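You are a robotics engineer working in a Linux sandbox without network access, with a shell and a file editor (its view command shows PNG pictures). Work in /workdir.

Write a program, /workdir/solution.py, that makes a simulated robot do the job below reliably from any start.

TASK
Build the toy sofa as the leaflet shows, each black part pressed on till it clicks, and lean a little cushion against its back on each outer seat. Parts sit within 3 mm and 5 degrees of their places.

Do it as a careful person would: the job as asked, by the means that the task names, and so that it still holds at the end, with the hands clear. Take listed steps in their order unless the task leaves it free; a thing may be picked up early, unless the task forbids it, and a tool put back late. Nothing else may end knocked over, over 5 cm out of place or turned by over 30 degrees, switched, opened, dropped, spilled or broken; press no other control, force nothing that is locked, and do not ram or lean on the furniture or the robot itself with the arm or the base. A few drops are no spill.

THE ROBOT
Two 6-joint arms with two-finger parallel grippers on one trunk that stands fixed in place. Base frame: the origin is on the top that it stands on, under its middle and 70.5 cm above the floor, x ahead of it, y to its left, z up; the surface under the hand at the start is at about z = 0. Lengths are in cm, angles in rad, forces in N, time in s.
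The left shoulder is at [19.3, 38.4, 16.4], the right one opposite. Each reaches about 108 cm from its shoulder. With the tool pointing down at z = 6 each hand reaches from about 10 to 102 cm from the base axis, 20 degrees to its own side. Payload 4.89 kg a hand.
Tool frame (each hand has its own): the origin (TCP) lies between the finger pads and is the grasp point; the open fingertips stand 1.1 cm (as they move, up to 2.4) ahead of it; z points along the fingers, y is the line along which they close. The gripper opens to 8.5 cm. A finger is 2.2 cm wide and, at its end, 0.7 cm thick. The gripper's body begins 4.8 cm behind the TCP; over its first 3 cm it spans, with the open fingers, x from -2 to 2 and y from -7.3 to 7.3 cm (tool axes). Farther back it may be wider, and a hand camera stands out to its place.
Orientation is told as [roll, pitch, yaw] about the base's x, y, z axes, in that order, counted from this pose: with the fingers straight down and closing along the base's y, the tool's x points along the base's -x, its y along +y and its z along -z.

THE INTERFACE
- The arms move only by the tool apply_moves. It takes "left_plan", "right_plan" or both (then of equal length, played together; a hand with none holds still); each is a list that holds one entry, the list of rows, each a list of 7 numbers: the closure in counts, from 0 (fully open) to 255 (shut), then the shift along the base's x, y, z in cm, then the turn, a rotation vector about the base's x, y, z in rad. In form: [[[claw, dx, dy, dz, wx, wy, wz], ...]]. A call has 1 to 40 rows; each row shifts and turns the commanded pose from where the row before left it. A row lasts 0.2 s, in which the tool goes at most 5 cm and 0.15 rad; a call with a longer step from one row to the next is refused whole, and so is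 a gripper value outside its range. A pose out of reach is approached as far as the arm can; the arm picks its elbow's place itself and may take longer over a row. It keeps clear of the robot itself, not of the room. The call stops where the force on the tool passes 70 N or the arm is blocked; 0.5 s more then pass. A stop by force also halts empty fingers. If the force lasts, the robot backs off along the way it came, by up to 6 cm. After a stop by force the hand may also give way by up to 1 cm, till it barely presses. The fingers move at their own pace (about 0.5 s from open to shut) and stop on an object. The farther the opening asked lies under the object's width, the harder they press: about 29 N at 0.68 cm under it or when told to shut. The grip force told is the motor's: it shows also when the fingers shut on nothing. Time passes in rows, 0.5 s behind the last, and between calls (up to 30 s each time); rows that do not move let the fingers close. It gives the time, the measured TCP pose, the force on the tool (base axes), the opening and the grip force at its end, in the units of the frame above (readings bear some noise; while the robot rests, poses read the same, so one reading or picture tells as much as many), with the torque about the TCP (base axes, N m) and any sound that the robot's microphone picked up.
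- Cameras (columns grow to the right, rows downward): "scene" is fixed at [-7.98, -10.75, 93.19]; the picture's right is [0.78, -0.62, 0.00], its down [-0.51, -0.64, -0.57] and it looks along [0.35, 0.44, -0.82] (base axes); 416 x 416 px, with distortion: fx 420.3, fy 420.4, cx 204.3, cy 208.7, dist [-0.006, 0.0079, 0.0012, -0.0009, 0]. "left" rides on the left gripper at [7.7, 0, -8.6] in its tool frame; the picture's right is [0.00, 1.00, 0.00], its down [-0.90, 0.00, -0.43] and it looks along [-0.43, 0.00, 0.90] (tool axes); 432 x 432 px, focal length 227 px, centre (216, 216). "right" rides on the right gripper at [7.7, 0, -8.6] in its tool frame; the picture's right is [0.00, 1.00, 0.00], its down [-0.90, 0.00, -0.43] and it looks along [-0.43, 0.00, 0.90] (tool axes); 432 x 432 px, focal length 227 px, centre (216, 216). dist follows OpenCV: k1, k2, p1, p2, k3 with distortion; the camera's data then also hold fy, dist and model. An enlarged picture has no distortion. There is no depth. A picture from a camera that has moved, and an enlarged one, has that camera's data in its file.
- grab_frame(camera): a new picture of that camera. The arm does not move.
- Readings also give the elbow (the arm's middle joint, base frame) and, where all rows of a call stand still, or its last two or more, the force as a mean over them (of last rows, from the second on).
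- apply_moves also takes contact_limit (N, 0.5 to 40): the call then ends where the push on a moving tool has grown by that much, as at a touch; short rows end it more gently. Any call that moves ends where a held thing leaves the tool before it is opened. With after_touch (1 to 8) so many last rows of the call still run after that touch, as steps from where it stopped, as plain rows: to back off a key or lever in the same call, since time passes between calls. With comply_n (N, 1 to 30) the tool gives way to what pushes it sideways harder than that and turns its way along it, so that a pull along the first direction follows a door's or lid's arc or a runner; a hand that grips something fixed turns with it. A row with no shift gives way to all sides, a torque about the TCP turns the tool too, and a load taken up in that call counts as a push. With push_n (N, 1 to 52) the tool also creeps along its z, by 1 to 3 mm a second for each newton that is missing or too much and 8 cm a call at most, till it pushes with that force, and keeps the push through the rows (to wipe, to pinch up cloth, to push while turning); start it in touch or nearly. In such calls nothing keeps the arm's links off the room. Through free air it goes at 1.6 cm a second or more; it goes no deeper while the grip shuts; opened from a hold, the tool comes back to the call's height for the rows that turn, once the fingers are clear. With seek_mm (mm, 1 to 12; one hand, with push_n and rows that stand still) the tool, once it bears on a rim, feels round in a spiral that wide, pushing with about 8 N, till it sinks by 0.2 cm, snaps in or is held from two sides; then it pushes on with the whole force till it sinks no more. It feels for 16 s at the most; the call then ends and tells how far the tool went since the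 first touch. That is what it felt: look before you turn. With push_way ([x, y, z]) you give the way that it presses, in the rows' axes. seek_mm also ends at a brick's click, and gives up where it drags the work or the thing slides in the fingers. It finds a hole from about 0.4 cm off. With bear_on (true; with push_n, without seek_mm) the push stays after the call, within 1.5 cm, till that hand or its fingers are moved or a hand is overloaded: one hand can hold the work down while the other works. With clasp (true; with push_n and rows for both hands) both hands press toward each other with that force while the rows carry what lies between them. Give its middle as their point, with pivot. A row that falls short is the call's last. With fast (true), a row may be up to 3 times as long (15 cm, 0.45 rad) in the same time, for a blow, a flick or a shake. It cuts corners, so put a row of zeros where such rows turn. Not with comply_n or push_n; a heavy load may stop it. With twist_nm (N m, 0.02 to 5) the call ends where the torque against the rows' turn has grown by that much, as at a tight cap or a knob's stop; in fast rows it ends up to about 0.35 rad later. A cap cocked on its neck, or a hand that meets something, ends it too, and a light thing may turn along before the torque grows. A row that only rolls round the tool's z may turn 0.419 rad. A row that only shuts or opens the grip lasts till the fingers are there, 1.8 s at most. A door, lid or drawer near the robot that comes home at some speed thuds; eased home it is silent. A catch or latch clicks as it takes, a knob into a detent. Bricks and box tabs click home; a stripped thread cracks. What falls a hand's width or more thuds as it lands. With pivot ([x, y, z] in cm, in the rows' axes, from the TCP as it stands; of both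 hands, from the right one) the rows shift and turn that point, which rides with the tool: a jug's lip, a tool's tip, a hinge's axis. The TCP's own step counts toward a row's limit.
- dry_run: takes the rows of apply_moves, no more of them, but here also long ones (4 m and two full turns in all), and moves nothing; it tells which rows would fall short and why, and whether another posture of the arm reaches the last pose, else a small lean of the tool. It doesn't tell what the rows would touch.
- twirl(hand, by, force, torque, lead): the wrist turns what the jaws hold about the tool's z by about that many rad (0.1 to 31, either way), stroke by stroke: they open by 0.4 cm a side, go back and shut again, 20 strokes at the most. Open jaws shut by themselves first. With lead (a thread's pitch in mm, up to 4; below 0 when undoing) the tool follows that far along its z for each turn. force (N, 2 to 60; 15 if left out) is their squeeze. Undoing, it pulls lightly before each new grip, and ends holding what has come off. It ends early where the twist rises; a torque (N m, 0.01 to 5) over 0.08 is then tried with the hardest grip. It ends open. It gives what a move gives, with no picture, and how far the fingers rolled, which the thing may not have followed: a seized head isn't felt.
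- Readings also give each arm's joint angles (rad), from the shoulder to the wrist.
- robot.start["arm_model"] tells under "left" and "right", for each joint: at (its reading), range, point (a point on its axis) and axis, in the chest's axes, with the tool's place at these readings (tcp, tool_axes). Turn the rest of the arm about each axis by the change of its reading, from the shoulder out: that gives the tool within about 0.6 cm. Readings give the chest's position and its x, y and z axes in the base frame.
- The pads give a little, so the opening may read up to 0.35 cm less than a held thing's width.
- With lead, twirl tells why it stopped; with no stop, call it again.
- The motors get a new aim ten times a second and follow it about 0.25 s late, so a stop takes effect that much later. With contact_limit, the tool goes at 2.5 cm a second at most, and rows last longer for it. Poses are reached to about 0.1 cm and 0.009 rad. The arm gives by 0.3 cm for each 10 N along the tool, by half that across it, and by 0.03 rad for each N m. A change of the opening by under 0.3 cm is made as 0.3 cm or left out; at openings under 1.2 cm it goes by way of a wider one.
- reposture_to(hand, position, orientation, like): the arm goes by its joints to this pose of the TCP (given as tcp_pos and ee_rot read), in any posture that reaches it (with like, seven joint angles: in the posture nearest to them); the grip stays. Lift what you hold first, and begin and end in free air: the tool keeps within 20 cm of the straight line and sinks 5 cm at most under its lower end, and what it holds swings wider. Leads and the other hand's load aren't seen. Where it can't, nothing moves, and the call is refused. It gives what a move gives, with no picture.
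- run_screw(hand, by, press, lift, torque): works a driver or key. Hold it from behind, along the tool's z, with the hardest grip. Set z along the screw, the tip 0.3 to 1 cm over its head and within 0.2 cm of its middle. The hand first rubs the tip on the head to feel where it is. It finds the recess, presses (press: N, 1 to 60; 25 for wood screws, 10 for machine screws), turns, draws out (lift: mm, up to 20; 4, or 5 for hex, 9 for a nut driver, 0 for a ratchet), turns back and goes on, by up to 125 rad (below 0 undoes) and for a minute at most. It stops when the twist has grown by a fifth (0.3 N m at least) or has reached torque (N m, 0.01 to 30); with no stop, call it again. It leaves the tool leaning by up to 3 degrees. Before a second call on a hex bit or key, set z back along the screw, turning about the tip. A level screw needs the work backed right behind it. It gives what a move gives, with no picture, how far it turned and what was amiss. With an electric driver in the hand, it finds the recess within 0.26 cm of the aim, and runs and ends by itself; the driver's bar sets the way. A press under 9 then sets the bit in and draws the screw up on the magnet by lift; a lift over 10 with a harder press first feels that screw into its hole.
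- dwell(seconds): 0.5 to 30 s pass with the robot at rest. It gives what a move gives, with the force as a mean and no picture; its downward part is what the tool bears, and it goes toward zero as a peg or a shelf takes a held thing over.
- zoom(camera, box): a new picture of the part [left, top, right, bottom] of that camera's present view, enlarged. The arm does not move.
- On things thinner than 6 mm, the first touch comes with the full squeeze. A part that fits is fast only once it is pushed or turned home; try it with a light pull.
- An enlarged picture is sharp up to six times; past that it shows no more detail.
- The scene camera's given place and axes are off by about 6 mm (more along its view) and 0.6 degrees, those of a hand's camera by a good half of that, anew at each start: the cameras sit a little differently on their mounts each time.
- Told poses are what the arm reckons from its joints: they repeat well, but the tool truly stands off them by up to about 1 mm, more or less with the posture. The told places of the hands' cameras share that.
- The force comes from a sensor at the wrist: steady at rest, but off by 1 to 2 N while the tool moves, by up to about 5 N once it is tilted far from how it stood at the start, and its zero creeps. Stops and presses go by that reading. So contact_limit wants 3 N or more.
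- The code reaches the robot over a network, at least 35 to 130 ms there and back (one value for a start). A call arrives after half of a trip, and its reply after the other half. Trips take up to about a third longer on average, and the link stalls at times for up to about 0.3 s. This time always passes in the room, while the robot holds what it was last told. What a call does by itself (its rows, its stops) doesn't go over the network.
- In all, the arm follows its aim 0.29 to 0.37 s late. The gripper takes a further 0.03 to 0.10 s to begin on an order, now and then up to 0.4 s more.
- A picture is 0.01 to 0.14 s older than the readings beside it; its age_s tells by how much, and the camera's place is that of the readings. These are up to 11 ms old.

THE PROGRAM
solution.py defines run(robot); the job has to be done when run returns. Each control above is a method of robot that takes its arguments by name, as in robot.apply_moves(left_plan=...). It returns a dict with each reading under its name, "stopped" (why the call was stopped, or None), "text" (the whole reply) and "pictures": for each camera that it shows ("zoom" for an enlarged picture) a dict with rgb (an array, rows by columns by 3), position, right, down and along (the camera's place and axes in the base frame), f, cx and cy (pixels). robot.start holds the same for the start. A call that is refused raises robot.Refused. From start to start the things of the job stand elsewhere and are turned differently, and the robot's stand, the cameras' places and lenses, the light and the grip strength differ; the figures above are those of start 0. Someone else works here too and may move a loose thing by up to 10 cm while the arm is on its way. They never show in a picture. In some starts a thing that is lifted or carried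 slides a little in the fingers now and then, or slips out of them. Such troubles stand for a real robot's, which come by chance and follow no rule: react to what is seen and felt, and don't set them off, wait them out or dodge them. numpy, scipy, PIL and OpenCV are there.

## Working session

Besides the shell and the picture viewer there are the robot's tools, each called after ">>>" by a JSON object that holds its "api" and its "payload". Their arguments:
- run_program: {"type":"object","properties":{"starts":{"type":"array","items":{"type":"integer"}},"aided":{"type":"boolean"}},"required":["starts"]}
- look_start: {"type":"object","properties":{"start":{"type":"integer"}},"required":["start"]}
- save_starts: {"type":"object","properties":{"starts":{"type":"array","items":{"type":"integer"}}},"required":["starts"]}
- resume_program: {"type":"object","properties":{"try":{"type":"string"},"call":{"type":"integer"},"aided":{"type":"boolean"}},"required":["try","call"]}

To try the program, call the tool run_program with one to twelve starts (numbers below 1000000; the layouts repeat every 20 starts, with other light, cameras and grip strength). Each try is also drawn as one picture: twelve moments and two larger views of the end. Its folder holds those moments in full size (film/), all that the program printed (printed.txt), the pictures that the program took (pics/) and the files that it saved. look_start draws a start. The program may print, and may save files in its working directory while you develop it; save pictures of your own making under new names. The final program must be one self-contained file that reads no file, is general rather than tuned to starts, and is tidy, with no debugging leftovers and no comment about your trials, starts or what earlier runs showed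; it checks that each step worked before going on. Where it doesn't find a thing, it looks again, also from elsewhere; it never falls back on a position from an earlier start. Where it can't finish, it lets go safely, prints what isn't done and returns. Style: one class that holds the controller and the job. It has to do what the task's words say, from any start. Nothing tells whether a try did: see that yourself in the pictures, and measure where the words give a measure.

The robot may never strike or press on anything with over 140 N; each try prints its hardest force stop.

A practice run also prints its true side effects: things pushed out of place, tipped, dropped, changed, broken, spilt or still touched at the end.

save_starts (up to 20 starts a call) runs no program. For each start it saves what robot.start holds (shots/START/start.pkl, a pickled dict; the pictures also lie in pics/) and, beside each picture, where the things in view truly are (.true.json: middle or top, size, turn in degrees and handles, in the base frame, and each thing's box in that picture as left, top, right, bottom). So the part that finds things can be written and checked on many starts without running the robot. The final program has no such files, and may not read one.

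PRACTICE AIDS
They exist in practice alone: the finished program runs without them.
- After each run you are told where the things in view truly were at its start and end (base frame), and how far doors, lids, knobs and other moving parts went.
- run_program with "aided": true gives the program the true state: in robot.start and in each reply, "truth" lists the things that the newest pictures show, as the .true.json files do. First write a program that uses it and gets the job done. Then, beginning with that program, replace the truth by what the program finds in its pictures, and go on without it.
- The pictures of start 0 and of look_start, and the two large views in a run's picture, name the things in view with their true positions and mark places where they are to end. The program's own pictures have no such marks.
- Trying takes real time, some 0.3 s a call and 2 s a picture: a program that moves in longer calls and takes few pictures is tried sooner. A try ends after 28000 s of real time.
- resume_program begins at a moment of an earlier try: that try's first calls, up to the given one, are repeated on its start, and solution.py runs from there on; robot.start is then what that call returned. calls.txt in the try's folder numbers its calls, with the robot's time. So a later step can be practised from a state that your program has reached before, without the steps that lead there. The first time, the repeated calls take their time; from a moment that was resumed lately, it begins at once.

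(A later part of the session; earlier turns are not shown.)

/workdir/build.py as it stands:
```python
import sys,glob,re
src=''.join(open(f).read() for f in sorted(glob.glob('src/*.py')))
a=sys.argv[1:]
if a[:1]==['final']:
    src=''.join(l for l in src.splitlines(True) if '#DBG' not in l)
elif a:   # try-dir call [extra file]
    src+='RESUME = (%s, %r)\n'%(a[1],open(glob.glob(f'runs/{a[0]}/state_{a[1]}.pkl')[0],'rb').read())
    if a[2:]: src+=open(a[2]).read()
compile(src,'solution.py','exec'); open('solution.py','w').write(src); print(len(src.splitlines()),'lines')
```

```bash
cd /workdir && python3 build.py final && sed -n 1,520p solution.py
```

```text
1758 lines
"""Builds the toy sofa with two arms and their hand cameras. Lengths are in cm, angles in rad."""
import collections
import contextlib
import functools
import itertools
from types import SimpleNamespace as Record

import cv2
import numpy as np
from scipy.spatial.transform import Rotation

# ---------------------------------------------------------------- poses

HANDS = ("right", "left")
UP = np.array([0.0, 0.0, 1.0])
FINGERS_DOWN = np.diag([-1.0, 1.0, -1.0])
MIRROR = np.diag([1.0, -1.0, 1.0, 1.0])


def pose(position=(0, 0, 0), rotation=None):
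    matrix = np.eye(4)
    matrix[:3, 3] = position
    if rotation is not None:
        matrix[:3, :3] = rotation
    return matrix


def spin(vector):
    return cv2.Rodrigues(np.asarray(vector, float))[0]


def spin_of(rotation):
    return Rotation.from_matrix(rotation).as_rotvec()


def flat_pose(x, y, z, yaw):
    return pose((x, y, z), spin(UP * yaw))


def facing_down(position, yaw=0.0, pitch=0.0):
    """A tool pose with the fingers down."""
    return pose(position, spin(UP * yaw) @ spin((0, pitch, 0)) @ FINGERS_DOWN)


def yaw_of(matrix):
    return np.arctan2(matrix[1, 0], matrix[0, 0])


def inverse(matrix):
    return pose(-matrix[:3, :3].T @ matrix[:3, 3], matrix[:3, :3].T)


def carry(matrix, points):
    return np.asarray(points, float) @ matrix[:3, :3].T + matrix[:3, 3]


def shifted(matrix, shift):
    return pose(matrix[:3, 3] + shift, matrix[:3, :3])


def backed(tool, by):
    """A tool pose drawn back along its fingers."""
    return shifted(tool, -by * tool[:3, 2])


def unit(vector):
    return vector / (np.linalg.norm(vector, axis=-1, keepdims=True) + 1e-12)


def apart(a, b):
    """Distance and angle between two poses."""
    cosine = (np.trace(a[:3, :3].T @ b[:3, :3]) - 1) / 2
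    return np.linalg.norm(a[:3, 3] - b[:3, 3]), np.arccos(np.clip(cosine, -1, 1))


def line(a, b, step=4.5, turn=0.13):
    """The poses on the straight way from a to b, without a."""
    shift, twist = b[:3, 3] - a[:3, 3], spin_of(b[:3, :3] @ a[:3, :3].T)
    count = int(max(1, np.ceil(np.linalg.norm(shift) / step), np.ceil(np.linalg.norm(twist) / turn)))
    return [pose(a[:3, 3] + shift * k / count, spin(twist * k / count) @ a[:3, :3]) for k in range(1, count + 1)]


def box_distance(points, boxes):
    """Signed distance of points from the nearest of the boxes, (pose, half sizes) each."""
    columns = np.ascontiguousarray(np.reshape(points, (-1, 3)).T)
    nearest = np.full(columns.shape[1], np.inf)
    for place, half in boxes:
        beyond = np.abs(place[:3, :3].T @ (columns - place[:3, 3:])) - half[:, None]
        nearest = np.minimum(nearest, np.sqrt((np.maximum(beyond, 0) ** 2).sum(0)) + np.minimum(beyond.max(0), 0))
    return nearest.reshape(points.shape[:-1])


def tilt_of(tools):
    """The angle between the fingers and straight down."""
    return np.arccos(np.clip(-tools[..., 2, 2], -1, 1))


CORNERS = np.array(list(itertools.product((-1.0, 1.0), repeat=3)))

# ---------------------------------------------------------------- the robot's body

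# The right arm's measures; the left arm is its mirror image.
SHOULDER = np.array([6.0, -42.0, 16.4])
UPPER_ARM, FOREARM, SIDE_STEP, WRIST_STEP, TOOL_LENGTH = 42.5, 39.2, 13.4, 10.0, 24.2
JOINT_LOW = np.array([-2.9, -1.55, 0.25, -1.05, 0.35, -2.98])
JOINT_HIGH = np.array([2.9, 1.85, 2.82, 4.6, 2.79, 2.98])
CAMERA_PLACE = np.array([7.7, 0.0, -8.6])
CAMERA_ALONG = np.array([-0.4305, 0.0, 0.9026])
FULL_OPENING = 8.5
MAST = np.array([[0, 0, 3, 5.2], [0, 0, 9, 4.5], [6, 0, 13.5, 3.6], [0, 0, 14, 4], [-6, 0, 13.5, 3.6]]
                + [[-0.33 * k, 0, 15 + k, 3.2] for k in range(4, 70, 4)])


def other_hand(hand):
    return HANDS[hand == "right"]


def shoulder_of(hand):
    return SHOULDER * [1, 1 if hand == "right" else -1, 1]


def all_joints(hand, tools):
    """Joint angles (N, 6) for tool poses with the elbow up; NaN where they are out of reach."""
    tools = np.reshape(tools, (-1, 4, 4))
    if hand == "left":
        tools = MIRROR @ tools @ MIRROR
    (xx, xy, xz), (zx, zy, zz) = tools[:, :3, 0].T, tools[:, :3, 2].T
    dx, dy, dz = (tools[:, :3, 3] - TOOL_LENGTH * tools[:, :3, 2] - SHOULDER).T
    radius = np.hypot(dx, dy)
    pan = np.arctan2(dy, dx) - np.arcsin(SIDE_STEP / np.maximum(radius, SIDE_STEP))
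    c, s = np.cos(pan), np.sin(pan)
    z_out, z_side, x_out, x_side = zx * c + zy * s, zy * c - zx * s, xx * c + xy * s, xy * c - xx * s
    pitch = np.arctan2(-z_out, -zz)
    cp, sp = np.cos(pitch), np.sin(pitch)
    out, high = dx * c + dy * s - WRIST_STEP * cp, dz + WRIST_STEP * sp
    cosine = np.clip((out ** 2 + high ** 2 - UPPER_ARM ** 2 - FOREARM ** 2) / (2 * UPPER_ARM * FOREARM), -1, 1)
    elbow = np.arccos(cosine)
    lift = np.arctan2(out, high) - np.arctan2(FOREARM * np.sin(elbow), UPPER_ARM + FOREARM * cosine)
    side = np.arccos(np.clip(z_side, -1, 1))
    roll = np.arctan2(x_side * np.sin(side) + z_side * (x_out * sp + xz * cp), xz * sp - x_out * cp)
    angles = np.stack([pan, lift, elbow, lift + elbow - pitch, side, roll], 1)
    reached = (radius > SIDE_STEP + 2.5) & ((angles > JOINT_LOW) & (angles < JOINT_HIGH)).all(1)
    return np.where(reached[:, None], angles, np.nan)


def joints_for(hand, tool):
    angles = all_joints(hand, tool)[0]
    return None if np.isnan(angles[0]) else angles


def arm_shape(hand, angles):
    """Tool poses (N, 4, 4) and the arm's covering spheres (N, M, 4) for rows of joint angles."""
    pan, lift, elbow, wrist, side, roll = np.atleast_2d(angles).T[:, :, None]
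    out = np.hstack([np.cos(pan), np.sin(pan), 0 * pan])
    left = np.hstack([-np.sin(pan), np.cos(pan), 0 * pan])
    pitch = lift + elbow - wrist
    link = np.cos(pitch) * out - np.sin(pitch) * UP
    z = np.cos(side) * left - np.sin(side) * (np.sin(pitch) * out + np.cos(pitch) * UP)
    x = -np.cos(roll) * link - np.sin(roll) * np.cross(z, link)
    top = SHOULDER + 0 * out
    bend = top + UPPER_ARM * (np.sin(lift) * out + np.cos(lift) * UP)
    end = bend + FOREARM * (np.sin(lift + elbow) * out + np.cos(lift + elbow) * UP)
    centre = end + SIDE_STEP * left + WRIST_STEP * link
    tools = np.tile(np.eye(4), (len(out), 1, 1))
    tools[:, :3] = np.stack([x, np.cross(z, x), z, centre + TOOL_LENGTH * z], -1)
    balls = [(top - 13 * UP, 7.6), (top - 6 * UP, 6.2), (top + UP, 6.3), (top + 7 * left, 6.1), (top + 15 * left, 6.6)]
    balls += [(top + 13.8 * left + (bend - top) * k / 7, 6.2 if k in (1, 7) else 5.2) for k in range(1, 8)]
    balls += [(bend + 7 * left, 6.0), (bend + left, 6.0)]
    balls += [(bend + 0.7 * left + (end - bend) * k / 7, 4.6) for k in range(1, 7)]
    balls += [(end + k * left, 4.5) for k in (-1, 6.5, SIDE_STEP)]
    balls += [(centre - k * link, 4.5) for k in (11.5, 5)] + [(centre + k * z, 4.5) for k in (-1.5, 4, 9)]
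    spheres = np.stack([np.hstack([place, np.full((len(out), 1), radius)]) for place, radius in balls], 1)
    if hand == "left":
        return MIRROR @ tools @ MIRROR, spheres * [1, -1, 1, 1]
    return tools, spheres


def stations(hand, start, end):
    """Rows of joint angles that a way from start to end might pass, the plainest first."""
    def beside(angles, shifts):
        rows = all_joints(hand, [shifted(arm_shape(hand, angles)[0][0], shift) for shift in shifts])
        return list(rows[np.abs(rows - angles).max(1) < 2])

    rows, chance = [(start + end) / 2], np.random.default_rng(0)
    for by in (3, 7, 12, 20):
        rows += beside(start, [by * UP]) + beside(end, [by * UP])
    for (up, out), angles in itertools.product(((5, 5), (12, 12), (2, 10)), (start, end)):
        rows += beside(angles, ring(up * UP, out, 6)[0])
    for share, (lift, elbow) in itertools.product((0.0, 0.5, 1.0), ((0.1, 1.5), (-0.3, 1.9))):
        pan, roll = (start + (end - start) * share)[[0, 5]]
        rows.append([pan, lift, elbow, lift + elbow, np.pi / 2, roll])
    scattered = start + chance.random((90, 1)) * (end - start) + chance.normal(0, 0.35, (90, 6))
    return np.vstack([rows, scattered.clip(JOINT_LOW + 0.1, JOINT_HIGH - 0.1)])


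def swing(hand, start, end):
    """Rows of joint angles from start to end, two for each row of a move."""
    tools = arm_shape(hand, np.linspace(start, end, 9))[0]
    shift, turn = np.max([apart(a, b) for a, b in zip(tools, tools[1:])], 0) * 8
    count = 1 + int(max(shift / 3.8, turn / 0.13, np.abs(end - start).max() / 0.16))
    return np.linspace(start, end, 2 * count + 1)


TRUNK_SPHERES, WRIST_SPHERES = 12, 20   # the spheres up to the elbow, and from the wrist on
BULK = np.r_[[0] * 3, [2.1] * 11, [3.0] * 6, 3.8, [2.2] * 6, 1.2][:, None]   # what an arm needs beyond each sphere


def tip_reach(opening):
    """How far the fingertips stand ahead of the TCP."""
    return 1.1 + 5.715 * (np.sqrt(1 - (opening / 11.43 - 0.11) ** 2) - 0.774)


def hand_spheres(opening):
    """Covering spheres of the gripper and its camera in the tool's frame."""
    y, tip = opening / 2, tip_reach(opening)
    pads = [[x, s * (y + 0.38), tip - z, 0.38] for s in (-1, 1) for z in (0.38, 1.4, 2.6) for x in (-0.72, 0, 0.72)]
    links = [(y + 0.8, tip - 1.4, 0.65), (y + 0.8, tip - 2.6, 0.65), (y + 0.9, tip - 4.4, 1.4), (y + 1.1, -5.6, 2.0),
             (3.6, -8.0, 2.3), *np.linspace((y + 2.4, tip - 5.3, 1.25), (5.9, -6.6 - y / 2, 1.3), 3)]
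    links = [[0, s * side, z, radius] for s in (-1, 1) for side, z, radius in links]
    body = [[0, 0, -8.8, 4.0], [0, 0, -12, 4.2], [7.9, 0, -9.8, 2.9], [5, 0, -11.5, 2.2], [-3.9, 0, -9.6, 2.6],
            [-3.9, 0, -11.4, 2.6]]
    return np.array(pads + links + body)


def box_spheres(half, radius=0.9):
    """Spheres that fill a box."""
    axes = [np.linspace(radius - h, h - radius, max(2, int(2 * h / 1.3))) for h in half]
    return np.array([[x, y, z, radius] for x in axes[0] for y in axes[1] for z in axes[2]])


def moved_spheres(tools, spheres):
    tools = np.reshape(tools, (-1, 4, 4))
    centres = spheres[:, :3] @ tools[:, :3, :3].transpose(0, 2, 1) + tools[:, None, :3, 3]
    return np.concatenate([centres, np.broadcast_to(spheres[:, 3:], centres.shape[:2] + (1,))], -1)


def box_gap(spheres, boxes):
    """Least gap between spheres and the table or the boxes, for each pose of a path."""
    return (np.minimum(box_distance(spheres[..., :3], boxes), spheres[..., 2]) - spheres[..., 3]).min(-1)


def sphere_gap(a, b):
    """Least gap between two sets of spheres, for each pose of a path."""
    a, b = a[..., :, None, :], b[..., None, :, :]
    return (np.linalg.norm(a[..., :3] - b[..., :3], axis=-1) - a[..., 3] - b[..., 3]).min((-1, -2))

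# ---------------------------------------------------------------- the things of the job


def ring(centre, radius, count=10):
    """Points and tangents of a level circle."""
    angles = np.arange(count) * 2 * np.pi / count
    spokes = np.c_[np.cos(angles), np.sin(angles), 0 * angles]
    return centre + radius * spokes, np.cross(UP, spokes)


def square(centre, half, reach, count=4):
    """Points and tangents along the sides of a level square."""
    spokes = np.repeat(ring(0, 1, 4)[0], count, 0)
    ways = np.cross(UP, spokes)
    return centre + half * spokes + ways * np.tile(np.linspace(-reach, reach, count), 4)[:, None], ways


def joined(lines):
    return [np.vstack(column) for column in zip(*lines)]


def make_kind(name, half, radius, finish, **more):
    """A box with rounded edges; its outline is traced from seeds on the edges and corners of its core."""
    half = np.array(half, float)
    core, spacing = half - radius, max(0.3, half.max() / 20)
    seeds, ways, signs = [], [], []
    for axis, corner in itertools.product(range(3), CORNERS):
        count = int(round(2 * core[axis] / spacing))
        for share in (np.arange(count) + 0.5) / max(count, 1) * 2 - 1:
            way = np.eye(3)[axis]
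            seeds.append(core * (corner * (1 - way) + share * way))
            ways.append(way * corner)
            signs.append(corner * (1 - way))
    count = int(2 * np.pi * radius / spacing) if radius > 0.4 else 0
    for k, corner in itertools.product(range(count), CORNERS):
        height = (2 * k + 1) / count - 1
        seeds.append(core * corner)
        ways.append(np.r_[np.sqrt(1 - height ** 2) * np.array([np.cos(2.4 * k), np.sin(2.4 * k)]), height])
        signs.append(corner)
    plain = dict(solids=[((0, 0, 0), half)], rim=False, skin=None, lines=None, seams=None, holes=[], press_at=[0])
    return Record(name=name, half=half, radius=radius, finish=finish, seeds=np.array(seeds), ways=np.array(ways),
                  signs=np.array(signs), **{**plain, **more})


def pillow(half):
    """Points on a cushion that is thickest in its middle and thins out to its seams."""
    u, v, side = np.array(list(itertools.product(*[np.sin(np.linspace(-1, 1, 11) * np.pi / 2)] * 2, (-1, 1)))).T
    return np.c_[u, side * ((1 - np.abs(u) ** 3) * (1 - np.abs(v) ** 3)) ** 0.68, v] * half


def make_tray(name, length, width, height, rails=()):
    """A tray, with rails across it at the given x; its origin lies in the middle of its rim's level."""
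    ends = (0.25 - length / 2, length / 2 - 0.25, *rails)
    walls = [((x, 0, 0.2 - height / 2), (0.25, width / 2, height / 2)) for x in ends]
    walls += [((0, s * (width / 2 - 0.25), 0.2 - height / 2), (length / 2, 0.25, height / 2)) for s in (-1, 1)]
    floor = ((0, 0, 0.2 - height + TRAY_FLOOR / 2), (length / 2, width / 2, TRAY_FLOOR / 2))
    return make_kind(name, (length / 2, width / 2, 0.2), 0.2, WOOD, solids=walls + [floor], level=height - 0.2,
                     rim=True)


# How a surface differs from what lies round it: both rows of `cues` weigh the step in log colour across its
# outline, and so does `edge`. Glossy faces mirror the table, and so fade, once seen flatter than `grazing`.
# A part is looked for where the colour is at least `alike`, and believed in from a score of `sure` on.
BLACK = Record(cues=np.array([[2.3, 0, -1.4], [3.0, 0, -3.0]]), edge=np.array([1.0, 0.2, -0.6]), grazing=0.33,
               alike=0.65, sure=0.6)
CREAM = Record(cues=np.array([[0, 0, -2.0], [4.0, 0, -4.0]]), edge=np.array([0.4, 0, -1.0]), grazing=0.0,
               alike=0.3, sure=0.76)
WOOD = Record(cues=np.array([[-3.5, -1.5, 0], [-3.5, -1.5, 0]]), edge=None, grazing=0.0)
CREAM_ON_BLACK = Record(cues=np.array([[0, 0, -2.0], [0, -1.0, 0]]), edge=CREAM.edge)
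SEAM = Record(edge=BLACK.edge)

TRAY_FLOOR = 0.5
PLATE_TOP = 0.8     # above the frame's origin; the frame's +y points to the sofa's rear
SEAT_PEGS = [(x, -0.6) for x in (-5.8, 0, 5.8)]
ROUND_PEGS = [(s * x, y) for s in (-1, 1) for x, y in ((9.95, -2.9), (9.95, 0.7), (6.0, 3.5))]

FRAME = make_kind(
    "frame", (11.1, 4.7, PLATE_TOP), 0.3, WOOD, level=1.6,
    solids=[((0, 0, -0.4), (11.1, 4.7, 1.2))] + [((*at, 1.3), (0.6, 0.6, 0.5)) for at in SEAT_PEGS]
    + [((*at, 1.35), (0.38, 0.38, 0.55)) for at in ROUND_PEGS],
    lines=joined([square((*at, 1.78), 0.454, 0.33) for at in SEAT_PEGS]
                 + [ring((*at, 1.88), 0.25) for at in ROUND_PEGS]))
SEAT = make_kind("seat", (2.8, 2.8, 1.0), 0.5, BLACK, seams=square((0, 0, 1.0), 2.2, 1.8, 6), holes=[(0, 0, 0.6)])
ARM = make_kind("arm", (1.1, 3.3, 2.3), 0.5, BLACK, holes=[(0, -1.8, 0.4), (0, 1.8, 0.4)],
                seams=(np.linspace((0, -2.5, 2.32), (0, 2.5, 2.32), 14), np.tile((0.0, 1, 0), (14, 1))))
BACK = make_kind("back", (11.1, 1.1, 3.3), 0.5, BLACK, holes=[(-6, 0, 0.4), (6, 0, 0.4)], press_at=[3.4, -3.4, 6, -6],
                 solids=[((0, 0, 0), (11.1, 1.1, 3.3)), ((0, 0, 3.7), (1.7, 0.38, 0.4))],
                 lines=joined([np.multiply(ring((x, 0, 3.95), 0.39), [[[1]], [[-1]]]) for x in (-1.3, 1.3)]))
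ROLL = make_kind("head roll", (2.6, 1.1, 1.2), 0.95, BLACK, holes=[(-1.3, 0, 0.4), (1.3, 0, 0.4)])
CUSHION = make_kind("cushion", (2.3, 0.75, 2.3), 0.5, CREAM, skin=pillow((2.3, 0.75, 2.3)))
LONG_TRAY = make_tray("tray of seats", 32.0, 15.0, 1.6, rails=(11.4, 13.6))
WIDE_TRAY = make_tray("tray of arms", 27.0, 18.0, 1.4)

# Each kind of part, how many there are, and which of its axes may be upright, with a penalty for the rare ones.
PARTS = {kind.name: Record(kind=kind, count=count, axes=axes) for kind, count, axes in (
    (SEAT, 3, {2: 0, 0: 0.1}), (ARM, 2, {0: 0, 2: 0, 1: 0.1}), (BACK, 1, {2: 0, 1: 0.05}), (ROLL, 1, {2: 0, 0: 0.2}),
    (CUSHION, 2, {2: 0, 1: 0.03}))}

# The 24 ways to turn a box onto its own axes.
QUARTER_TURNS = np.round(Rotation.create_group("O").as_matrix())


def make_thing(kind, place, score=1.0):
    """`riders` are the parts that sit on the thing, each with its pose on it."""
    return Record(kind=kind, pose=place, score=score, riders=[])


def members(thing):
    return [(thing.kind, np.eye(4))] + [(rider.kind, seat) for rider, seat in thing.riders]


def boxes_of(thing):
    return [(thing.pose @ seat @ pose(middle), np.array(half))
            for kind, seat in members(thing) for middle, half in kind.solids]


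def height_of(kind, rotation):
    """How far the middle of a part lies above its lowest point."""
    return np.abs(rotation[2]) @ (kind.half - kind.radius) + kind.radius


def resting(kind, axis):
    """A part on the table with the given axis upright, or a frame or tray as it stands."""
    if kind.finish is WOOD:
        return pose(UP * kind.level)
    rotation = np.roll(np.eye(3), 2 - axis, 0)
    return pose(UP * (kind.half[axis] + TRAY_FLOOR / 2), rotation)

# ---------------------------------------------------------------- pictures

SPHERE_POINTS = 1.06 * unit(np.array([p for p in itertools.product((-1.0, 0, 1), repeat=3) if any(p)]))


def camera_at(tool):
    """Where a hand's camera would be with the tool at this pose."""
    axes = np.stack([[0, 1, 0], np.cross(CAMERA_ALONG, [0, 1, 0]), CAMERA_ALONG], 1)
    return Record(pose=tool @ pose(CAMERA_PLACE, axes), f=227.0, centre=np.array([215.5, 215.5]))


def project(view, points):
    local = (points - view.pose[:3, 3]) @ view.pose[:3, :3]
    return local[..., :2] / np.maximum(local[..., 2:], 0.3) * view.f + view.centre


def remount(view, mount):
    """Corrects the camera's told pose by its error on the mount: a shift and a turn in the tool's axes."""
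    axes = view.tool[:3, :3]
    view.pose = pose(view.told[:3, 3] + axes @ mount[:3], spin(axes @ mount[3:]) @ view.told[:3, :3])


def make_view(data, hand, tool, opening, mount, spheres):
    """A picture in log colours, blanked where the fingers or the given spheres of the robot are in the way."""
    smooth = cv2.GaussianBlur(data["rgb"].astype(np.float32), (0, 0), 0.8)
    image = np.log(smooth + 6)
    view = Record(hand=hand, tool=tool, f=data["f"], centre=np.array([data["cx"], data["cy"]]) - 0.5,
                  told=pose(data["position"], np.stack([data["right"], data["down"], data["along"]], 1)),
                  grain=np.median(np.linalg.norm(smooth[::4, 3:] - smooth[::4, :-3], axis=2)))
    remount(view, mount)
    y, tip = opening / 2, tip_reach(opening)
    pad = (0, y + 0.4, tip - 1.9) + CORNERS * (1.25, 0.55, 2.05)
    knuckle = (0, y + 0.8, tip - 2.4) + CORNERS * (0.9, 0.8, 1.9)
    outer = np.vstack([(0, y + 1.7, tip - 4.7) + CORNERS * (1.6, 1.8, 1.3), (0, 5.5, -8) + CORNERS * (1.6, 1.8, 1)])
    inner = np.vstack([(0, y + 0.75, tip - 5) + CORNERS * (2.1, 0.85, 0.9), (0, 1.6, -8) + CORNERS * (2.1, 0.8, 0.5)])
    shapes = [carry(tool, shape * (1, side, 1)) for side in (-1, 1)
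              for shape in (pad, knuckle, outer, inner, (0, 2, -6.5) + CORNERS * (2.1, 2, 1.7))]
    hidden = np.zeros(image.shape[:2], np.uint8)
    for points in shapes + [ball[:3] + ball[3] * SPHERE_POINTS for ball in spheres]:
        points = points[(points - view.pose[:3, 3]) @ view.pose[:3, 2] > 0.5]
        if len(points) > 2:
            cv2.fillConvexPoly(hidden, cv2.convexHull(project(view, points).clip(-2e4, 2e4).astype(np.int32)), 1)
    image[hidden > 0] = np.nan
    view.image = image
    shown = image[::6, ::6][hidden[::6, ::6] == 0].reshape(-1, 3)
    warmth = shown[:, 0] - shown[:, 2]
    view.table = np.median(shown[warmth >= np.median(warmth)], 0) if len(shown) else np.zeros(3)
    return view


def colours(view, points):
    """Log colours at points; NaN where they are not in sight."""
    pixels = project(view, points).astype(np.float32)
    flat = pixels.reshape(len(pixels), -1, 2)
    found = [cv2.remap(view.image, flat[k:k + 30000], None, cv2.INTER_LINEAR, borderValue=(np.nan,) * 3)
             for k in range(0, len(flat), 30000)]
    return np.vstack(found).reshape(*pixels.shape[:-1], 3)


def skin_outline(skin, eye, count=44):
    rays, sight = skin - eye, unit(skin.mean(0) - eye)
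    across = unit(np.cross(sight, np.eye(3)[np.abs(sight).argmin()]))
    flat = rays @ np.c_[across, np.cross(sight, across)] / (rays @ sight)[:, None]
    order = cv2.convexHull(flat.astype(np.float32), returnPoints=False)[:, 0]
    order = np.r_[order, order[0]]
    lengths = np.r_[0, np.cumsum(np.linalg.norm(np.diff(flat[order], axis=0), axis=1))]
    stations = (np.arange(count) + 0.5) / count * lengths[-1]
    points = np.stack([np.interp(stations, lengths, skin[order, k]) for k in range(3)], 1)
    ways = np.diff(skin[order], axis=0)[np.searchsorted(lengths, stations) - 1]
    return points, unit(np.cross(ways, points - eye)), np.ones(count)


def outline(kind, place, eye):
    """Points of a thing's outline as seen from the eye, and for each the way outward and how much it counts."""
    if kind.skin is not None:
        return skin_outline(carry(place, kind.skin), eye)
    toward = unit(carry(inverse(place), eye) - kind.seeds)
    across = toward - (toward * kind.ways).sum(1, keepdims=True) * kind.ways
    share = kind.finish.grazing / (np.linalg.norm(across, axis=1, keepdims=True) + 1e-9)
    across = unit(across)
    normals = share * across + np.sqrt(np.maximum(1 - share ** 2, 0)) * np.cross(kind.ways, across)
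    seen = (share[:, 0] < 1) & (normals * kind.signs >= 0).all(1)
    on_corner = kind.signs.all(1, keepdims=True)
    outward = np.where(on_corner, normals - kind.finish.grazing * toward, np.cross(kind.ways, toward))
    worth = np.where((toward * kind.signs).max(1) < 2 * kind.finish.grazing, 0.2, 1.0)
    return carry(place, (kind.seeds + kind.radius * normals)[seen]), unit(outward[seen]) @ place[:3, :3].T, worth[seen]


def in_line_with(eye, points, bodies, behind=True):
    """Which lines of sight pass through one of the bodies, (kind, pose) each, before the points or also behind them."""
    hit = np.zeros(len(points), bool)
    for kind, place in bodies:
        origin, rays = carry(inverse(place), eye), (points - eye) @ place[:3, :3] + 1e-9
        near, far = (-kind.half - origin) / rays, (kind.half - origin) / rays
        hit |= np.minimum(near, far).max(1) < np.maximum(near, far).min(1).clip(None, np.inf if behind else 0.99)
    return hit


def bodies_of(things):
    return [(kind, thing.pose @ seat) for thing in things for kind, seat in members(thing) if kind.finish is not WOOD]


def visible_edges(thing, place, eye, others=(), details=False):
    """For each member of a thing at this place: its finish, and the edges that no other part hides or adjoins."""
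    bodies = [(kind, place @ seat) for kind, seat in members(thing)]
    edges = []
    for body in bodies:
        kind, at = body
        points, outward, worth = outline(kind, at, eye)
        if details and kind.lines is not None:
            marks = carry(at, kind.lines[0])
            points, worth = np.vstack([points, marks]), np.r_[worth, np.ones(len(marks))]
            outward = np.vstack([outward, unit(np.cross(kind.lines[1] @ at[:3, :3].T, eye - marks))])
        rest = [other for other in bodies if other is not body and other[0].finish is not WOOD] + list(others)
        adjoined = in_line_with(eye, points - 0.2 * outward, rest) | in_line_with(eye, points + 0.2 * outward, rest)
        edges.append((kind.finish, points[~adjoined], outward[~adjoined], worth[~adjoined]))
        if kind.finish is CREAM and adjoined.any():
            before = adjoined & ~in_line_with(eye, points + 0.2 * outward, rest, behind=False)
            before &= ~in_line_with(eye, points - 0.2 * outward, rest, behind=False)
            edges.append((CREAM_ON_BLACK, points[before], outward[before], worth[before]))
        if details and kind.seams is not None and unit(eye - at[:3, 3]) @ at[:3, 2] > 0.4:
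            points, ways = carry(at, kind.seams[0]), kind.seams[1] @ at[:3, :3].T
            clear = ~in_line_with(eye, points, rest, behind=False)
            edges.append((SEAM, points[clear], unit(np.cross(ways, eye - points))[clear], np.ones(clear.sum())))
    return [edge for edge in edges if len(edge[1])]


# ---------------------------------------------------------------- finding things

def contrast(finish, step):
    """From about -0.3 to 1: how much a step in colour, outward, looks like the outline of this finish."""
    cues = step @ finish.cues.T.astype(np.float32)
    gaudy = np.abs(step[..., 0] - step[..., 2]) + 2 * np.abs(step[..., 1] - 0.65 * step[..., 0] - 0.35 * step[..., 2])
    return np.clip(np.minimum(np.minimum(cues[..., 0], cues[..., 1]), 4.6 - 4 * gaudy), -0.3, 1)


def sweep(thing, views, spots, yaws, others=(), probe=None):
    """Tries a thing's outline at the spots (x, y), turned by the yaws; gives the peaks as (score, pose), best first."""
    found = []
    tiles = np.floor(spots / 9) @ [1, 1000]
    for tile in np.unique(tiles):
        here = spots[tiles == tile]
        middle = np.r_[here.mean(0), 0]
        shifts = (np.c_[here, np.zeros(len(here))] - middle).astype(np.float32)[:, None]
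        around = middle + thing.pose[2, 3] * UP + ring(0, thing.kind.half.max())[0]
        sight = [np.isfinite(colours(view, around)[:, 0]).mean() * unit(view.pose[:3, 3] - middle)[2] ** 2
```

```bash
cd /workdir && sed -n 520,960p solution.py
```

```text
        sight = [np.isfinite(colours(view, around)[:, 0]).mean() * unit(view.pose[:3, 3] - middle)[2] ** 2
                 for view in views]
        chosen = [views[k] for k in np.argsort(sight)[::-1][:3] if sight[k] > 0.1]
        places, scores = [], []
        for yaw in yaws if chosen else ():
            place = flat_pose(*middle, yaw) @ pose(thing.pose[2, 3] * UP, thing.pose[:3, :3])
            total, count, most = np.zeros(len(here)), np.zeros(len(here)), 1
            for view in chosen:
                edges = visible_edges(thing, place, view.pose[:3, 3], others)
                wide = probe or max(0.3, 2.6 * np.linalg.norm(view.pose[:3, 3] - middle) / view.f)
                most = max(most, sum(worth[::2].sum() for *_, worth in edges))
                for finish, points, outward, worth in edges:
                    steps = (-0.22, 0.35, -0.8) if thing.kind.rim else (-wide, wide)
                    inner, *outer = (colours(view, (points + step * outward)[::2].astype(np.float32) + shifts)
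                                     for step in steps)
                    values = np.min([contrast(finish, colour - inner) for colour in outer], 0)
                    total += np.nan_to_num(values) @ worth[::2]
                    count += np.isfinite(values) @ worth[::2]
            places.append(place)
            scores.append(total / np.maximum(count, 0.8 * most))
        scores = np.reshape(scores, (-1, len(here)))
        for _ in range(3):
            if scores.max(initial=0) > 0:
                turn, spot = np.unravel_index(scores.argmax(), scores.shape)
                found.append((scores[turn, spot], shifted(places[turn], shifts[spot, 0])))
                scores[:, np.linalg.norm(here - here[spot], axis=1) < 3] = 0
    return sorted(found, key=lambda entry: -entry[0])


def grid(low, high, step):
    return np.stack(np.meshgrid(*(np.arange(a, b, step) for a, b in zip(low, high))), -1).reshape(-1, 2)


def likeness(finish, views, points):
    """How much the points have the colour of this finish, as a mean over the views that show them."""
    values = np.array([contrast(finish, view.table - colours(view, points)) for view in views])
    return np.nansum(values, 0) / np.maximum(np.isfinite(values).sum(0), 1)


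def shown(views, points):
    return np.any([np.isfinite(colours(view, points)[..., 0]) for view in views], 0)


def find_parts(views, spots, kinds, others=(), floor=0.0):
    """Candidates for loose parts of these kinds at the spots."""
    found = []
    for kind in kinds:
        for axis in PARTS[kind.name].axes:
            thing = make_thing(kind, shifted(resting(kind, axis), floor * UP))
            length, width = sorted(np.delete(kind.half, axis))[::-1]
            level = thing.pose[2, 3] + (kind.half[axis] - 0.3) * (kind.finish is BLACK)
            points = np.c_[spots, np.full(len(spots), level)]
            for offsets in (np.zeros((1, 3)), ring(0, max(width - 0.7, 0.1), 6)[0]):
                if len(points):
                    points = points[likeness(kind.finish, views, points[:, None] + offsets).mean(1) > kind.finish.alike]
            yaws = np.arange(0, np.pi / 2 if length == width else np.pi, min(0.5 / length, 0.2))
            peaks = sweep(thing, views, points[:, :2], yaws, others)
            found += [make_thing(kind, place, score) for score, place in peaks]
    return found


def rank(thing):
    """A candidate's score, raised for a large part, since a small one also fits into its end."""
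    penalty = PARTS[thing.kind.name].axes.get(np.abs(thing.pose[2, :3]).argmax(), 0)
    return thing.score + 0.015 * thing.kind.half.sum() - penalty


def overlap(a, b):
    """Whether two parts would fill the same room."""
    return any(box_distance(carry(p.pose, box_spheres(p.kind.half, 0.6)[:, :3]), [(q.pose, q.kind.half)]).min() < 0
               for p, q in ((a, b), (b, a)))


# ---------------------------------------------------------------- measuring things

def find_edges(view, finish, points, outward, reach):
    """For each point the offset of the likeliest edge within reach, and a weight that is 0 where there is none."""
    eye = view.pose[:3, 3]
    pixel = np.linalg.norm(points - eye, axis=1).mean() / view.f
    step = max(pixel / 2, reach / 30, 0.035 * (finish is SEAM))
    offsets = np.arange(-np.ceil(reach / step) - 3, np.ceil(reach / step) + 4) * step
    along = unit(np.cross(outward, eye - points))[:, None] * max(pixel, 0.04 if finish is WOOD else 0.08)
    lines = points[:, None] + offsets[:, None] * outward[:, None]
    profile = sum(colours(view, lines + k * along) for k in (-1, 0, 1)) / 3
    rise = profile[:, 4:] - profile[:, :-4]
    if finish is SEAM:
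        rise = profile[:, 2:-2] - np.maximum(profile[:, 4:], profile[:, :-4])
    slope = np.linalg.norm(rise, axis=2) if finish.edge is None else rise @ finish.edge
    seen = np.isfinite(slope[:, slope.shape[1] // 2])
    slope = np.nan_to_num(slope)
    before, peak, after, offsets = slope[:, :-2], slope[:, 1:-1], slope[:, 2:], offsets[3:-3]
    merit = peak * (peak >= before) * (peak > after) * np.exp(-(offsets / (reach + step)) ** 2)
    row, best = np.arange(len(points)), merit.argmax(1)
    before, peak, after = before[row, best], peak[row, best], after[row, best]
    fine = np.clip(0.5 * (after - before) / np.maximum(2 * peak - before - after, 1e-6), -0.5, 0.5)
    noise = view.grain * np.exp(-profile[row, best + 3].mean(1)) * (2 if finish.edge is None else 1)
    weight = np.clip(peak / 0.12, 0, 1) * (merit.max(1) > np.maximum(noise, 0.025)) * min(1.0, 0.035 / pixel)
    return offsets[best] + step * fine, weight * seen, seen, pixel


def fit(thing, views, slack, others=(), reach=0.6, axes=None, mount=None):
    """Fits a thing's edges to the views, and a given camera mount with it.

    slack says how far the pose may be off: three shifts and three turns along `axes` (the base's if None).
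    Gives the pose, the count of the edges in sight and the share of them that agree with it.
    """
    place, axes = thing.pose, np.eye(3) if axes is None else axes
    stiffness = 1 / np.r_[slack, [0.4] * 3 + [0.012] * 3 if mount is not None else [1e-6] * 6] ** 2
    moved = np.r_[np.zeros(6), np.zeros(6) if mount is None else mount]
    for span in (reach, reach * 0.6, reach * 0.35, 0.15, 0.12):
        rows, misses, weights, limits, in_sight = [np.zeros((0, 12))], [[]], [[]], [[]], [[]]
        for view in views:
            eye, tool_axes = view.pose[:3, 3], view.tool[:3, :3]
            for finish, points, outward, worth in visible_edges(thing, place, eye, others, details=True):
                miss, weight, seen, pixel = find_edges(view, finish, points, outward, span)
                rows.append(np.hstack([outward @ axes, np.cross(points - place[:3, 3], outward) @ axes,
                                       -outward @ tool_axes, -np.cross(points - eye, outward) @ tool_axes]))
                misses.append(miss)
                weights.append(weight * worth)
                limits.append(np.full(len(miss), max(span / 4, pixel * 0.6)))
                in_sight.append(worth * (weight > 0.4 if finish is SEAM else seen))
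        rows, misses, weights, limits = np.vstack(rows), np.hstack(misses), np.hstack(weights), np.hstack(limits)
        change = np.zeros(12)
        for _ in range(6):
            trust = weights / (1 + ((misses - rows @ change) / limits) ** 2) / (3 * limits) ** 2
            information = rows.T @ (rows * trust[:, None]) + np.diag(stiffness)
            change = np.linalg.solve(information, rows.T @ (trust * misses) - stiffness * moved)
        moved += change
        place = pose(place[:3, 3] + axes @ change[:3], spin(axes @ change[3:6]) @ place[:3, :3])
        if mount is not None:
            mount[:] = moved[6:]
            for view in views:
                remount(view, mount)
    agreeing, in_sight = (np.abs(misses - rows @ change) < 2.5 * limits) & (weights > 0), np.hstack(in_sight)
    return Record(pose=place, count=in_sight.sum(), share=in_sight @ agreeing / max(in_sight.sum(), 20))


def levelled(place):
    """The pose turned by the least angle that sets one of its axes upright, and that angle."""
    axis = np.abs(place[2, :3]).argmax()
    turn = np.cross(place[:3, axis] * np.sign(place[2, axis]), UP)
    angle = np.arcsin(min(np.linalg.norm(turn), 1))
    return pose(place[:3, 3], spin(unit(turn) * angle) @ place[:3, :3]), angle


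def best_fit(kind, starts, views, slack, others, reach):
    """Of the fits from these poses, the one whose edges and colours agree best with the views, and its score."""
    results = [fit(make_thing(kind, start), views, slack, others, reach) for start in starts]
    for result in results:
        peaks = sweep(make_thing(kind, result.pose), views, result.pose[None, :2, 3], [0.0], others)
        result.score = (result.share + (peaks[0][0] if peaks else 0)) / 2
    return max(results, key=lambda result: result.score)


def leaning(kind, flat):
    """Poses in which a part that seems to lie flat might be propped on a rim or on another part."""
    for axis, angle in itertools.product(np.argsort(np.abs(flat[2, :3]))[:2], (0.0, 0.3, -0.3, 0.6, -0.6)):
        turn = spin(flat[:3, axis] * angle) @ flat[:3, :3]
        rise = height_of(kind, turn) - height_of(kind, flat[:3, :3])
        yield pose(flat[:3, 3] + min(rise, 1.5) * UP, turn)


def settle(thing, views, others, floor_under, all_round=False):
    """Measures a loose part and scores it anew. Unless it plainly leans, it lies flat at about the floor's level.

    With views from all round, steep leans are tried as well.
    """
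    kind, first = thing.kind, levelled(thing.pose)[0]
    if all_round:
        free = best_fit(kind, leaning(kind, first), views, (1, 1, 1, 0.3, 0.3, 0.2), others, 0.8)
    else:
        free = best_fit(kind, [first], views, (1, 1, 0.5, 0.1, 0.1, 0.2), others, 0.6)
    (flat, lean), (floor, doubt) = levelled(free.pose), floor_under(first[:3, 3])
    starts = [pose((*place[:2, 3], floor + height_of(kind, place[:3, :3])), place[:3, :3]) for place in (flat, first)]
    lying = best_fit(kind, starts, views, (0.5, 0.5, doubt, 1e-3, 1e-3, 0.1), others, 0.4)
    foot = carry(free.pose, np.sign(free.pose[2, :3]) * (kind.radius - kind.half)) - kind.radius * UP
    margin = 0.5 if all_round else 1.0
    odd = (free.share > lying.share + 0.12 * margin and free.score > lying.score
           and (lean > 0.12 or free.pose[2, 3] > starts[0][2, 3] + 0.7 * margin)
           and foot[2] > np.subtract(*floor_under(foot)) - 0.2)
    thing.pose, thing.score = (free.pose, free.score - 0.1) if odd else (lying.pose, lying.score)
    if kind is SEAT:
        thing.score += 0.5 * (1 - thing.score) * np.clip(right_way_up(thing, views, others)[1] - 0.2, 0, 1)


def own_turns(kind, loosely=0.0):
    """The quarter turns that leave a part's box as it is."""
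    return [turn for turn in QUARTER_TURNS if np.abs(np.abs(turn) @ kind.half - kind.half).max() <= loosely]


def marks_shown(kind, place, view, others):
    """Up to 1: how plainly the view shows the pale seam on the part's top or the holes in its underside."""
    eye = view.pose[:3, 3]
    facing = unit(eye - place[:3, 3]) @ place[:3, 2]
    if facing > 0.25 and kind.seams is not None:
        points, ways = kind.seams
        offsets = np.linspace(-0.45, 0.45, 19)
        across = carry(place, points[:, None] + offsets[:, None] * np.cross(ways, UP)[:, None])
        tone = colours(view, across) @ BLACK.edge
        ridge = (tone[:, 4:-4] - np.maximum(tone[:, :-8], tone[:, 8:])).max(1)
        return np.mean(np.nan_to_num(np.clip((ridge - 0.08) / 0.2, 0, 1)) * ~in_line_with(eye, across[:, 9], others))
    if facing < -0.25 and kind.holes:
        depths = []
        for x, y, radius in kind.holes:
            centres = np.array([x, y, -kind.half[2]]) + np.vstack([[0, 0, 0], ring(0, 0.2, 6)[0]])
            probes = np.vstack([[0, 0, 0], ring(0, radius + 0.25, 8)[0]])
            brightness = colours(view, carry(place, centres[:, None] + probes))
            depths.append((np.sort(brightness[:, 1:, 0], 1)[:, 1] - brightness[:, 0, 0]).max())
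        return np.nan_to_num(np.clip((np.array(depths) - 0.2) / 0.25, -0.3, 1)).mean()
    return 0.0


def right_way_up(thing, views, others):
    """The part's pose with its z toward its top, and how plainly the views show that; in doubt it is upright."""
    choices = [thing.pose @ pose(rotation=turn) for turn in own_turns(thing.kind, 0.15)]
    proofs = [sum(marks_shown(thing.kind, place, view, others) for view in views) for place in choices]
    best = np.argmax([proof + 0.2 * place[2, 2] for proof, place in zip(proofs, choices)])
    return choices[best], proofs[best]

# ---------------------------------------------------------------- grasps and places

PAD_POINTS = np.array(list(itertools.product(np.linspace(-0.88, 0.88, 5), np.arange(0.1, 3.6, 0.2))))
PAD_AREA = 2.2 * 3.6
STEEPEST = 1.06     # the most that the fingers lean
HOVER = 6.5         # how far from a grasp the hand stops to look
LIFT = 4.5
LEG_COST = 1.2      # of taking a part and leaving it once more
BACK_ASIDE = 4.5    # how far from its middle each of two hands holds the back
CUSHION_LEAN = 0.25
PLAY = 0.9          # how much wider than a part the fingers stand when they come and go


@functools.cache
def grasps(name):
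    """The ways to hold a part: tool poses in the part's frame, widths, costs, and families that are turned alike."""
    kind = PARTS[name].kind
    asides = np.linspace(-1, 1, 9) if kind is CUSHION else np.array([0, 0.5, -0.5, 1.1, -1.1, 1.7, -1.7])
    tools, widths, costs, families = [], [], [], []
    for family, (axis, sign, step) in enumerate(itertools.product(range(3), (1, -1), range(24))):
        width = 2 * kind.half[axis]
        y = sign * np.eye(3)[axis]
        z = spin(np.eye(3)[axis] * step * np.pi / 12) @ np.eye(3)[axis - 1]
        x = np.cross(y, z)
        extent = np.abs(z) @ (kind.half - kind.radius) + kind.radius
        depths = np.arange(min(extent - 0.3, 3.6 - extent), 0.7 - extent, -0.2)
        beside = (BACK_ASIDE, -BACK_ASIDE) if kind is BACK and axis == 2 else asides
        for aside, depth in itertools.product(beside, depths if width < FULL_OPENING - PLAY else ()):
            tip = aside * x + depth * z
            pad = tip + PAD_POINTS[:, :1] * x - PAD_POINTS[:, 1:] * z
            touching = pad[(np.abs(pad) < kind.half - 0.55 * kind.radius).all(1)]
            area = len(touching) / len(PAD_POINTS) * PAD_AREA
            if area > (0.7 if kind is CUSHION else 1.2):
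                tools.append(pose(tip - tip_reach(width) * z, np.stack([x, y, z], 1)))
                widths.append(width)
                families.append(family)
                costs.append(0.5 * max(3.6 - area, 0) + 0.5 * abs(aside) + 0.1 * np.linalg.norm(touching.mean(0)))
    return Record(tools=np.array(tools), widths=np.array(widths), costs=np.array(costs), families=np.array(families))


def grasp_costs(kind, place, boxes):
    """For each grasp of a part at this place, the cost of leaning and of tight room; inf where no hand fits."""
    known = grasps(kind.name)
    tools = place @ known.tools
    tilts, slopes, gaps = tilt_of(tools), np.abs(tools[:, 2, 1]), np.full(len(tools), -1.0)
    boxes = [(at, half) for at, half in boxes
             if box_distance(place[:3, 3], [(at, half)]) < 5 + 2 * (at[2, 3] + np.abs(at[2, :3]) @ half)]
    for width in np.unique(known.widths):
        rows = (known.widths == width) & (tilts < STEEPEST) & (slopes < 0.35 + levelled(place)[1])
        if rows.any():
            spheres = np.vstack([hand_spheres(width), hand_spheres(width + PLAY)])
            gaps[rows] = box_gap(moved_spheres(tools[rows], spheres), boxes) - 0.14 * np.sin(2 * tilts[rows])
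    return np.where(gaps > 0.07, tilts ** 2 + 12 * slopes + 4 * np.maximum(0.3 - gaps, 0), np.inf)


def cheapest_legs(table, goals):
    """The cheapest chain of legs from the first place to one of the `goals` next places, and its cost.

    The table holds the cost of having the part at each place in each hand by each grasp.
    """
    flat, is_goal = table.reshape(len(table), -1), np.isin(np.arange(len(table)), np.arange(goals) + 1)
    to_go = np.where(is_goal, 0, np.inf)
    for _ in range(3):
        onward = (flat[1:] + to_go[1:, None]).min(0)
        to_go = np.where(is_goal, 0, (flat + onward).min(1) + LEG_COST)
    legs, here = [], 0
    while 0 < to_go[here] < np.inf:
        way = (flat[here] + onward).argmin()
        there = 1 + (flat[1:, way] + to_go[1:]).argmin()
        legs.append((here, there, *divmod(way, table.shape[2])))
        here = there
    return legs, to_go[0]


def on_frame(kind, x, y, below=0.0):
    """The poses, all alike, in which a part stands on the frame at (x, y), with `below` cm of parts under it."""
    place = pose((x, y, PLATE_TOP + below + kind.half[2]))
    return [place @ pose(rotation=turn) for turn in own_turns(kind) if turn[2, 2] > 0]


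def against_back(x, roll=0.0):
    """The poses in which a cushion stands on a seat and leans on the back; rolled, it stands on one corner."""
    turn, seat_top = spin((-CUSHION_LEAN, 0, 0)), PLATE_TOP + 2 * SEAT.half[2]
    _, depth, height = (CUSHION.skin @ turn.T).max(0)
    place = pose((x, 3.5 - BACK.half[1] - depth - 0.15, seat_top + height), turn)
    corner = pose((x + np.sign(roll) * CUSHION.half[0], 0, seat_top))
    place = corner @ pose(rotation=spin((0, roll, 0))) @ inverse(corner) @ place
    return [place @ pose(rotation=turn) for turn in own_turns(CUSHION)]


# The leaflet's steps: what goes where on the frame. Where no arm gets there, a cushion may be put down askew.
STEPS = [Record(name=name, kind=kind, seats=on_frame(kind, *at), askew=[]) for name, kind, *at in (
    ("left seat", SEAT, 5.8, -0.6), ("right seat", SEAT, -5.8, -0.6), ("middle seat", SEAT, 0, -0.6),
    ("left arm", ARM, 9.95, -1.1), ("right arm", ARM, -9.95, -1.1), ("back", BACK, 0, 3.5),
    ("head roll", ROLL, 0, 3.5, 2 * BACK.half[2]))]
STEPS += [Record(name=name, kind=CUSHION, seats=against_back(x), askew=against_back(x, 0.13) + against_back(x, -0.13))
          for name, x in (("left cushion", 5.8), ("right cushion", -5.8))]

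# What may stand round the job's things is not measured: from this far outside them the arms keep this high.
HEADROOM = [(1.2, 7.5), (5.0, 15.0), (30.0, 28.0)]
COMPASS = ring(0, 1, 24)[0][:, :2]
SLACK = 1.2         # how much of their margins the arms give up where there is no other way


class SofaBuilder:
    """Controls the two arms and does the job. A step that fails raises RuntimeError and is tried anew."""

    def __init__(self, robot):
        self.robot = robot
        self.now = dict(robot.start)
        self.heard = ""
        self.opening = {hand: FULL_OPENING for hand in HANDS}   # as last asked for
        self.mount = {hand: np.zeros(6) for hand in HANDS}      # each camera's error on its mount
        self.held = None                                        # the part in a hand, with that hand and its width
        self.slack = 0.0                                        # how much of the arms' margins is given up
        self.wary = False                                       # whether the last try ended in a mishap
        self.bumps = {hand: [] for hand in HANDS}               # postures in which an arm was blocked
        self.tried = {hand: [] for hand in HANDS}               # tool poses planned so far for the present step
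        self.hunches = []                                       # what looked a little like a loose part
        self.frame, self.trays, self.loose = None, [], []
        self.zone, self.left_end = np.zeros(len(COMPASS)), -SHOULDER[1]

    # ------------------------------------------------------------ readings and plain moves

    def tool(self, hand):
        turn = Rotation.from_euler("xyz", self.now[hand + "_ee_rot"]).as_matrix()
        return pose(self.now[hand + "_tcp_pos"], turn @ FINGERS_DOWN)

    def joints(self, hand):
        return np.delete(self.now[hand + "_joint angles"], 2)

    def width(self, hand):
        return min(self.now[hand + "_grip_width"], FULL_OPENING)

    def rows(self, hand, poses):
        claw = int(round(255 * (1 - self.opening[hand] / FULL_OPENING)))
        return [[claw, *(b[:3, 3] - a[:3, 3]).tolist(), *spin_of(b[:3, :3] @ a[:3, :3].T).tolist()]
                for a, b in zip([self.tool(hand)] + poses, poses)]

    def follow(self, hand, poses, rest=0, **options):
        """Moves the tool through the poses and rests for some rows; gives the reason if the move was stopped."""
        rows = self.rows(hand, poses + (poses[-1:] or [self.tool(hand)]) * rest)
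        for first in range(0, len(rows), 40):
            reply = self.robot.apply_moves(**{hand + "_plan": [rows[first:first + 40]]}, **options)
            self.now.update(reply)
            self.heard += str(reply.get("heard") or "")
            if self.held:
                self.held.part.pose = self.tool(self.held.hand) @ self.held.in_tool
            if reply["stopped"]:
                return reply["stopped"]
        return None

    def move(self, hand, goal, step=1.5, rest=1, **options):
        """A short straight move that has to get through."""
        stopped = self.follow(hand, line(self.tool(hand), goal, step, 0.1), rest, **options)
        if stopped:
            raise RuntimeError(f"the {hand} hand was stopped: {stopped}")

    def set_opening(self, hand, opening):
        self.opening[hand] = float(np.clip(opening, 0, FULL_OPENING))
        self.follow(hand, [], rest=3)

    # ------------------------------------------------------------ keeping clear

    def things(self):
        return ([self.frame] if self.frame else []) + self.trays + self.loose

    def obstacles(self, without=None):
        return [box for thing in self.things() if thing is not without for box in boxes_of(thing)]

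    def others(self, thing):
        """The parts that may hide or adjoin a thing in a picture."""
        carried = [self.held.part] if self.held else []
        return bodies_of([other for other in self.things() + carried if other is not thing])

    def mark_zone(self):
        """The zone spans the job's things and the table between them and the robot."""
        parts = [part for entry in PARTS.values() for part in self.candidates(entry.kind)]
        corners = np.vstack([carry(thing.pose, CORNERS * (thing.kind.half + 3 * (thing.kind.finish is not WOOD)))
                             for thing in [self.frame] + self.trays + parts])[:, :2]
        self.zone = (np.vstack([corners, corners * [0, 1]]) @ COMPASS.T).max(0)

    def room_gap(self, spheres):
        """Gap to what may stand outside the zone: toys, the leaflet ahead, a curtain on the left, and the walls."""
        x, y, z, radius = np.moveaxis(spheres, -1, 0)
        outside = (spheres[..., :2] @ COMPASS.T - self.zone).max(-1)
        gaps = [np.maximum(distance - outside, z - height) for distance, height in HEADROOM]
        gaps += [np.maximum((z - 2 * (x - self.zone[0] - 1)) / np.sqrt(5), z - HEADROOM[-1][1]),
                 np.maximum(self.left_end + 8 - y, 23 - x), self.left_end + 18 - y,
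                 max(self.zone[0], 46) + 18 - x, y - SHOULDER[1] + 33]
        return (np.min(gaps, 0) - radius).min(-1)

    def curtain_cost(self, hand, angles):
        """For rows of joint angles: grows as the wrist comes near where the curtain hangs."""
        wrist = arm_shape(hand, angles)[1][:, WRIST_SPHERES:]
        return 0.2 * np.minimum(wrist[..., 0] - 13, wrist[..., 1] + 2 - self.left_end).max(1).clip(0)

    def body(self, hand, angles=None):
        """The spheres of an arm and its hand."""
        tools, arm = arm_shape(hand, self.joints(hand) if angles is None else angles)
        return np.concatenate([arm, moved_spheres(tools, hand_spheres(self.width(hand)))], 1)[0]

    def clearance(self, hand, angles, opening, boxes, held=None, margin=0.0, other=None):
        """For each row of joint angles, the room that is left; `other` are the other arm's spheres."""
        angles = np.atleast_2d(angles)
        tools, arm = arm_shape(hand, angles)
        gripper = moved_spheres(tools, hand_spheres(opening))
        bulky, sunk = arm + BULK * (0, 0, 0, 1), arm - BULK * (0, 0, 1, 0)
        upper = bulky[:, 3:TRUNK_SPHERES]
        firm = [box_gap(upper[:, :3], boxes), box_gap(bulky[:, TRUNK_SPHERES:], boxes),
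                self.left_end + 18 - (upper[..., 1] + upper[..., 3]).max(1)]
        if held:
            part = moved_spheres(tools @ held.in_tool, box_spheres(held.part.kind.half))
            gripper = np.concatenate([gripper, part], 1)
            firm.append(sphere_gap(part, upper))
        every = np.concatenate([arm[:, 3:], gripper], 1)
        other = self.body(other_hand(hand)) if other is None else other
        spare = [self.room_gap(np.concatenate([sunk[:, TRUNK_SPHERES:], gripper], 1)), sphere_gap(every, other) - 1.8,
                 sphere_gap(every, MAST) - 0.5, sphere_gap(upper, MAST) + 0.2,
                 sphere_gap(np.concatenate([arm[:, -2:], gripper], 1), arm[:, :WRIST_SPHERES]) - 1.3,
                 sphere_gap(arm[:, WRIST_SPHERES + 1:], arm[:, :TRUNK_SPHERES])]
        spare += [10 * np.abs(angles[:, :3] - bump[:3]).max(1) - SLACK for bump in self.bumps[hand]]
```

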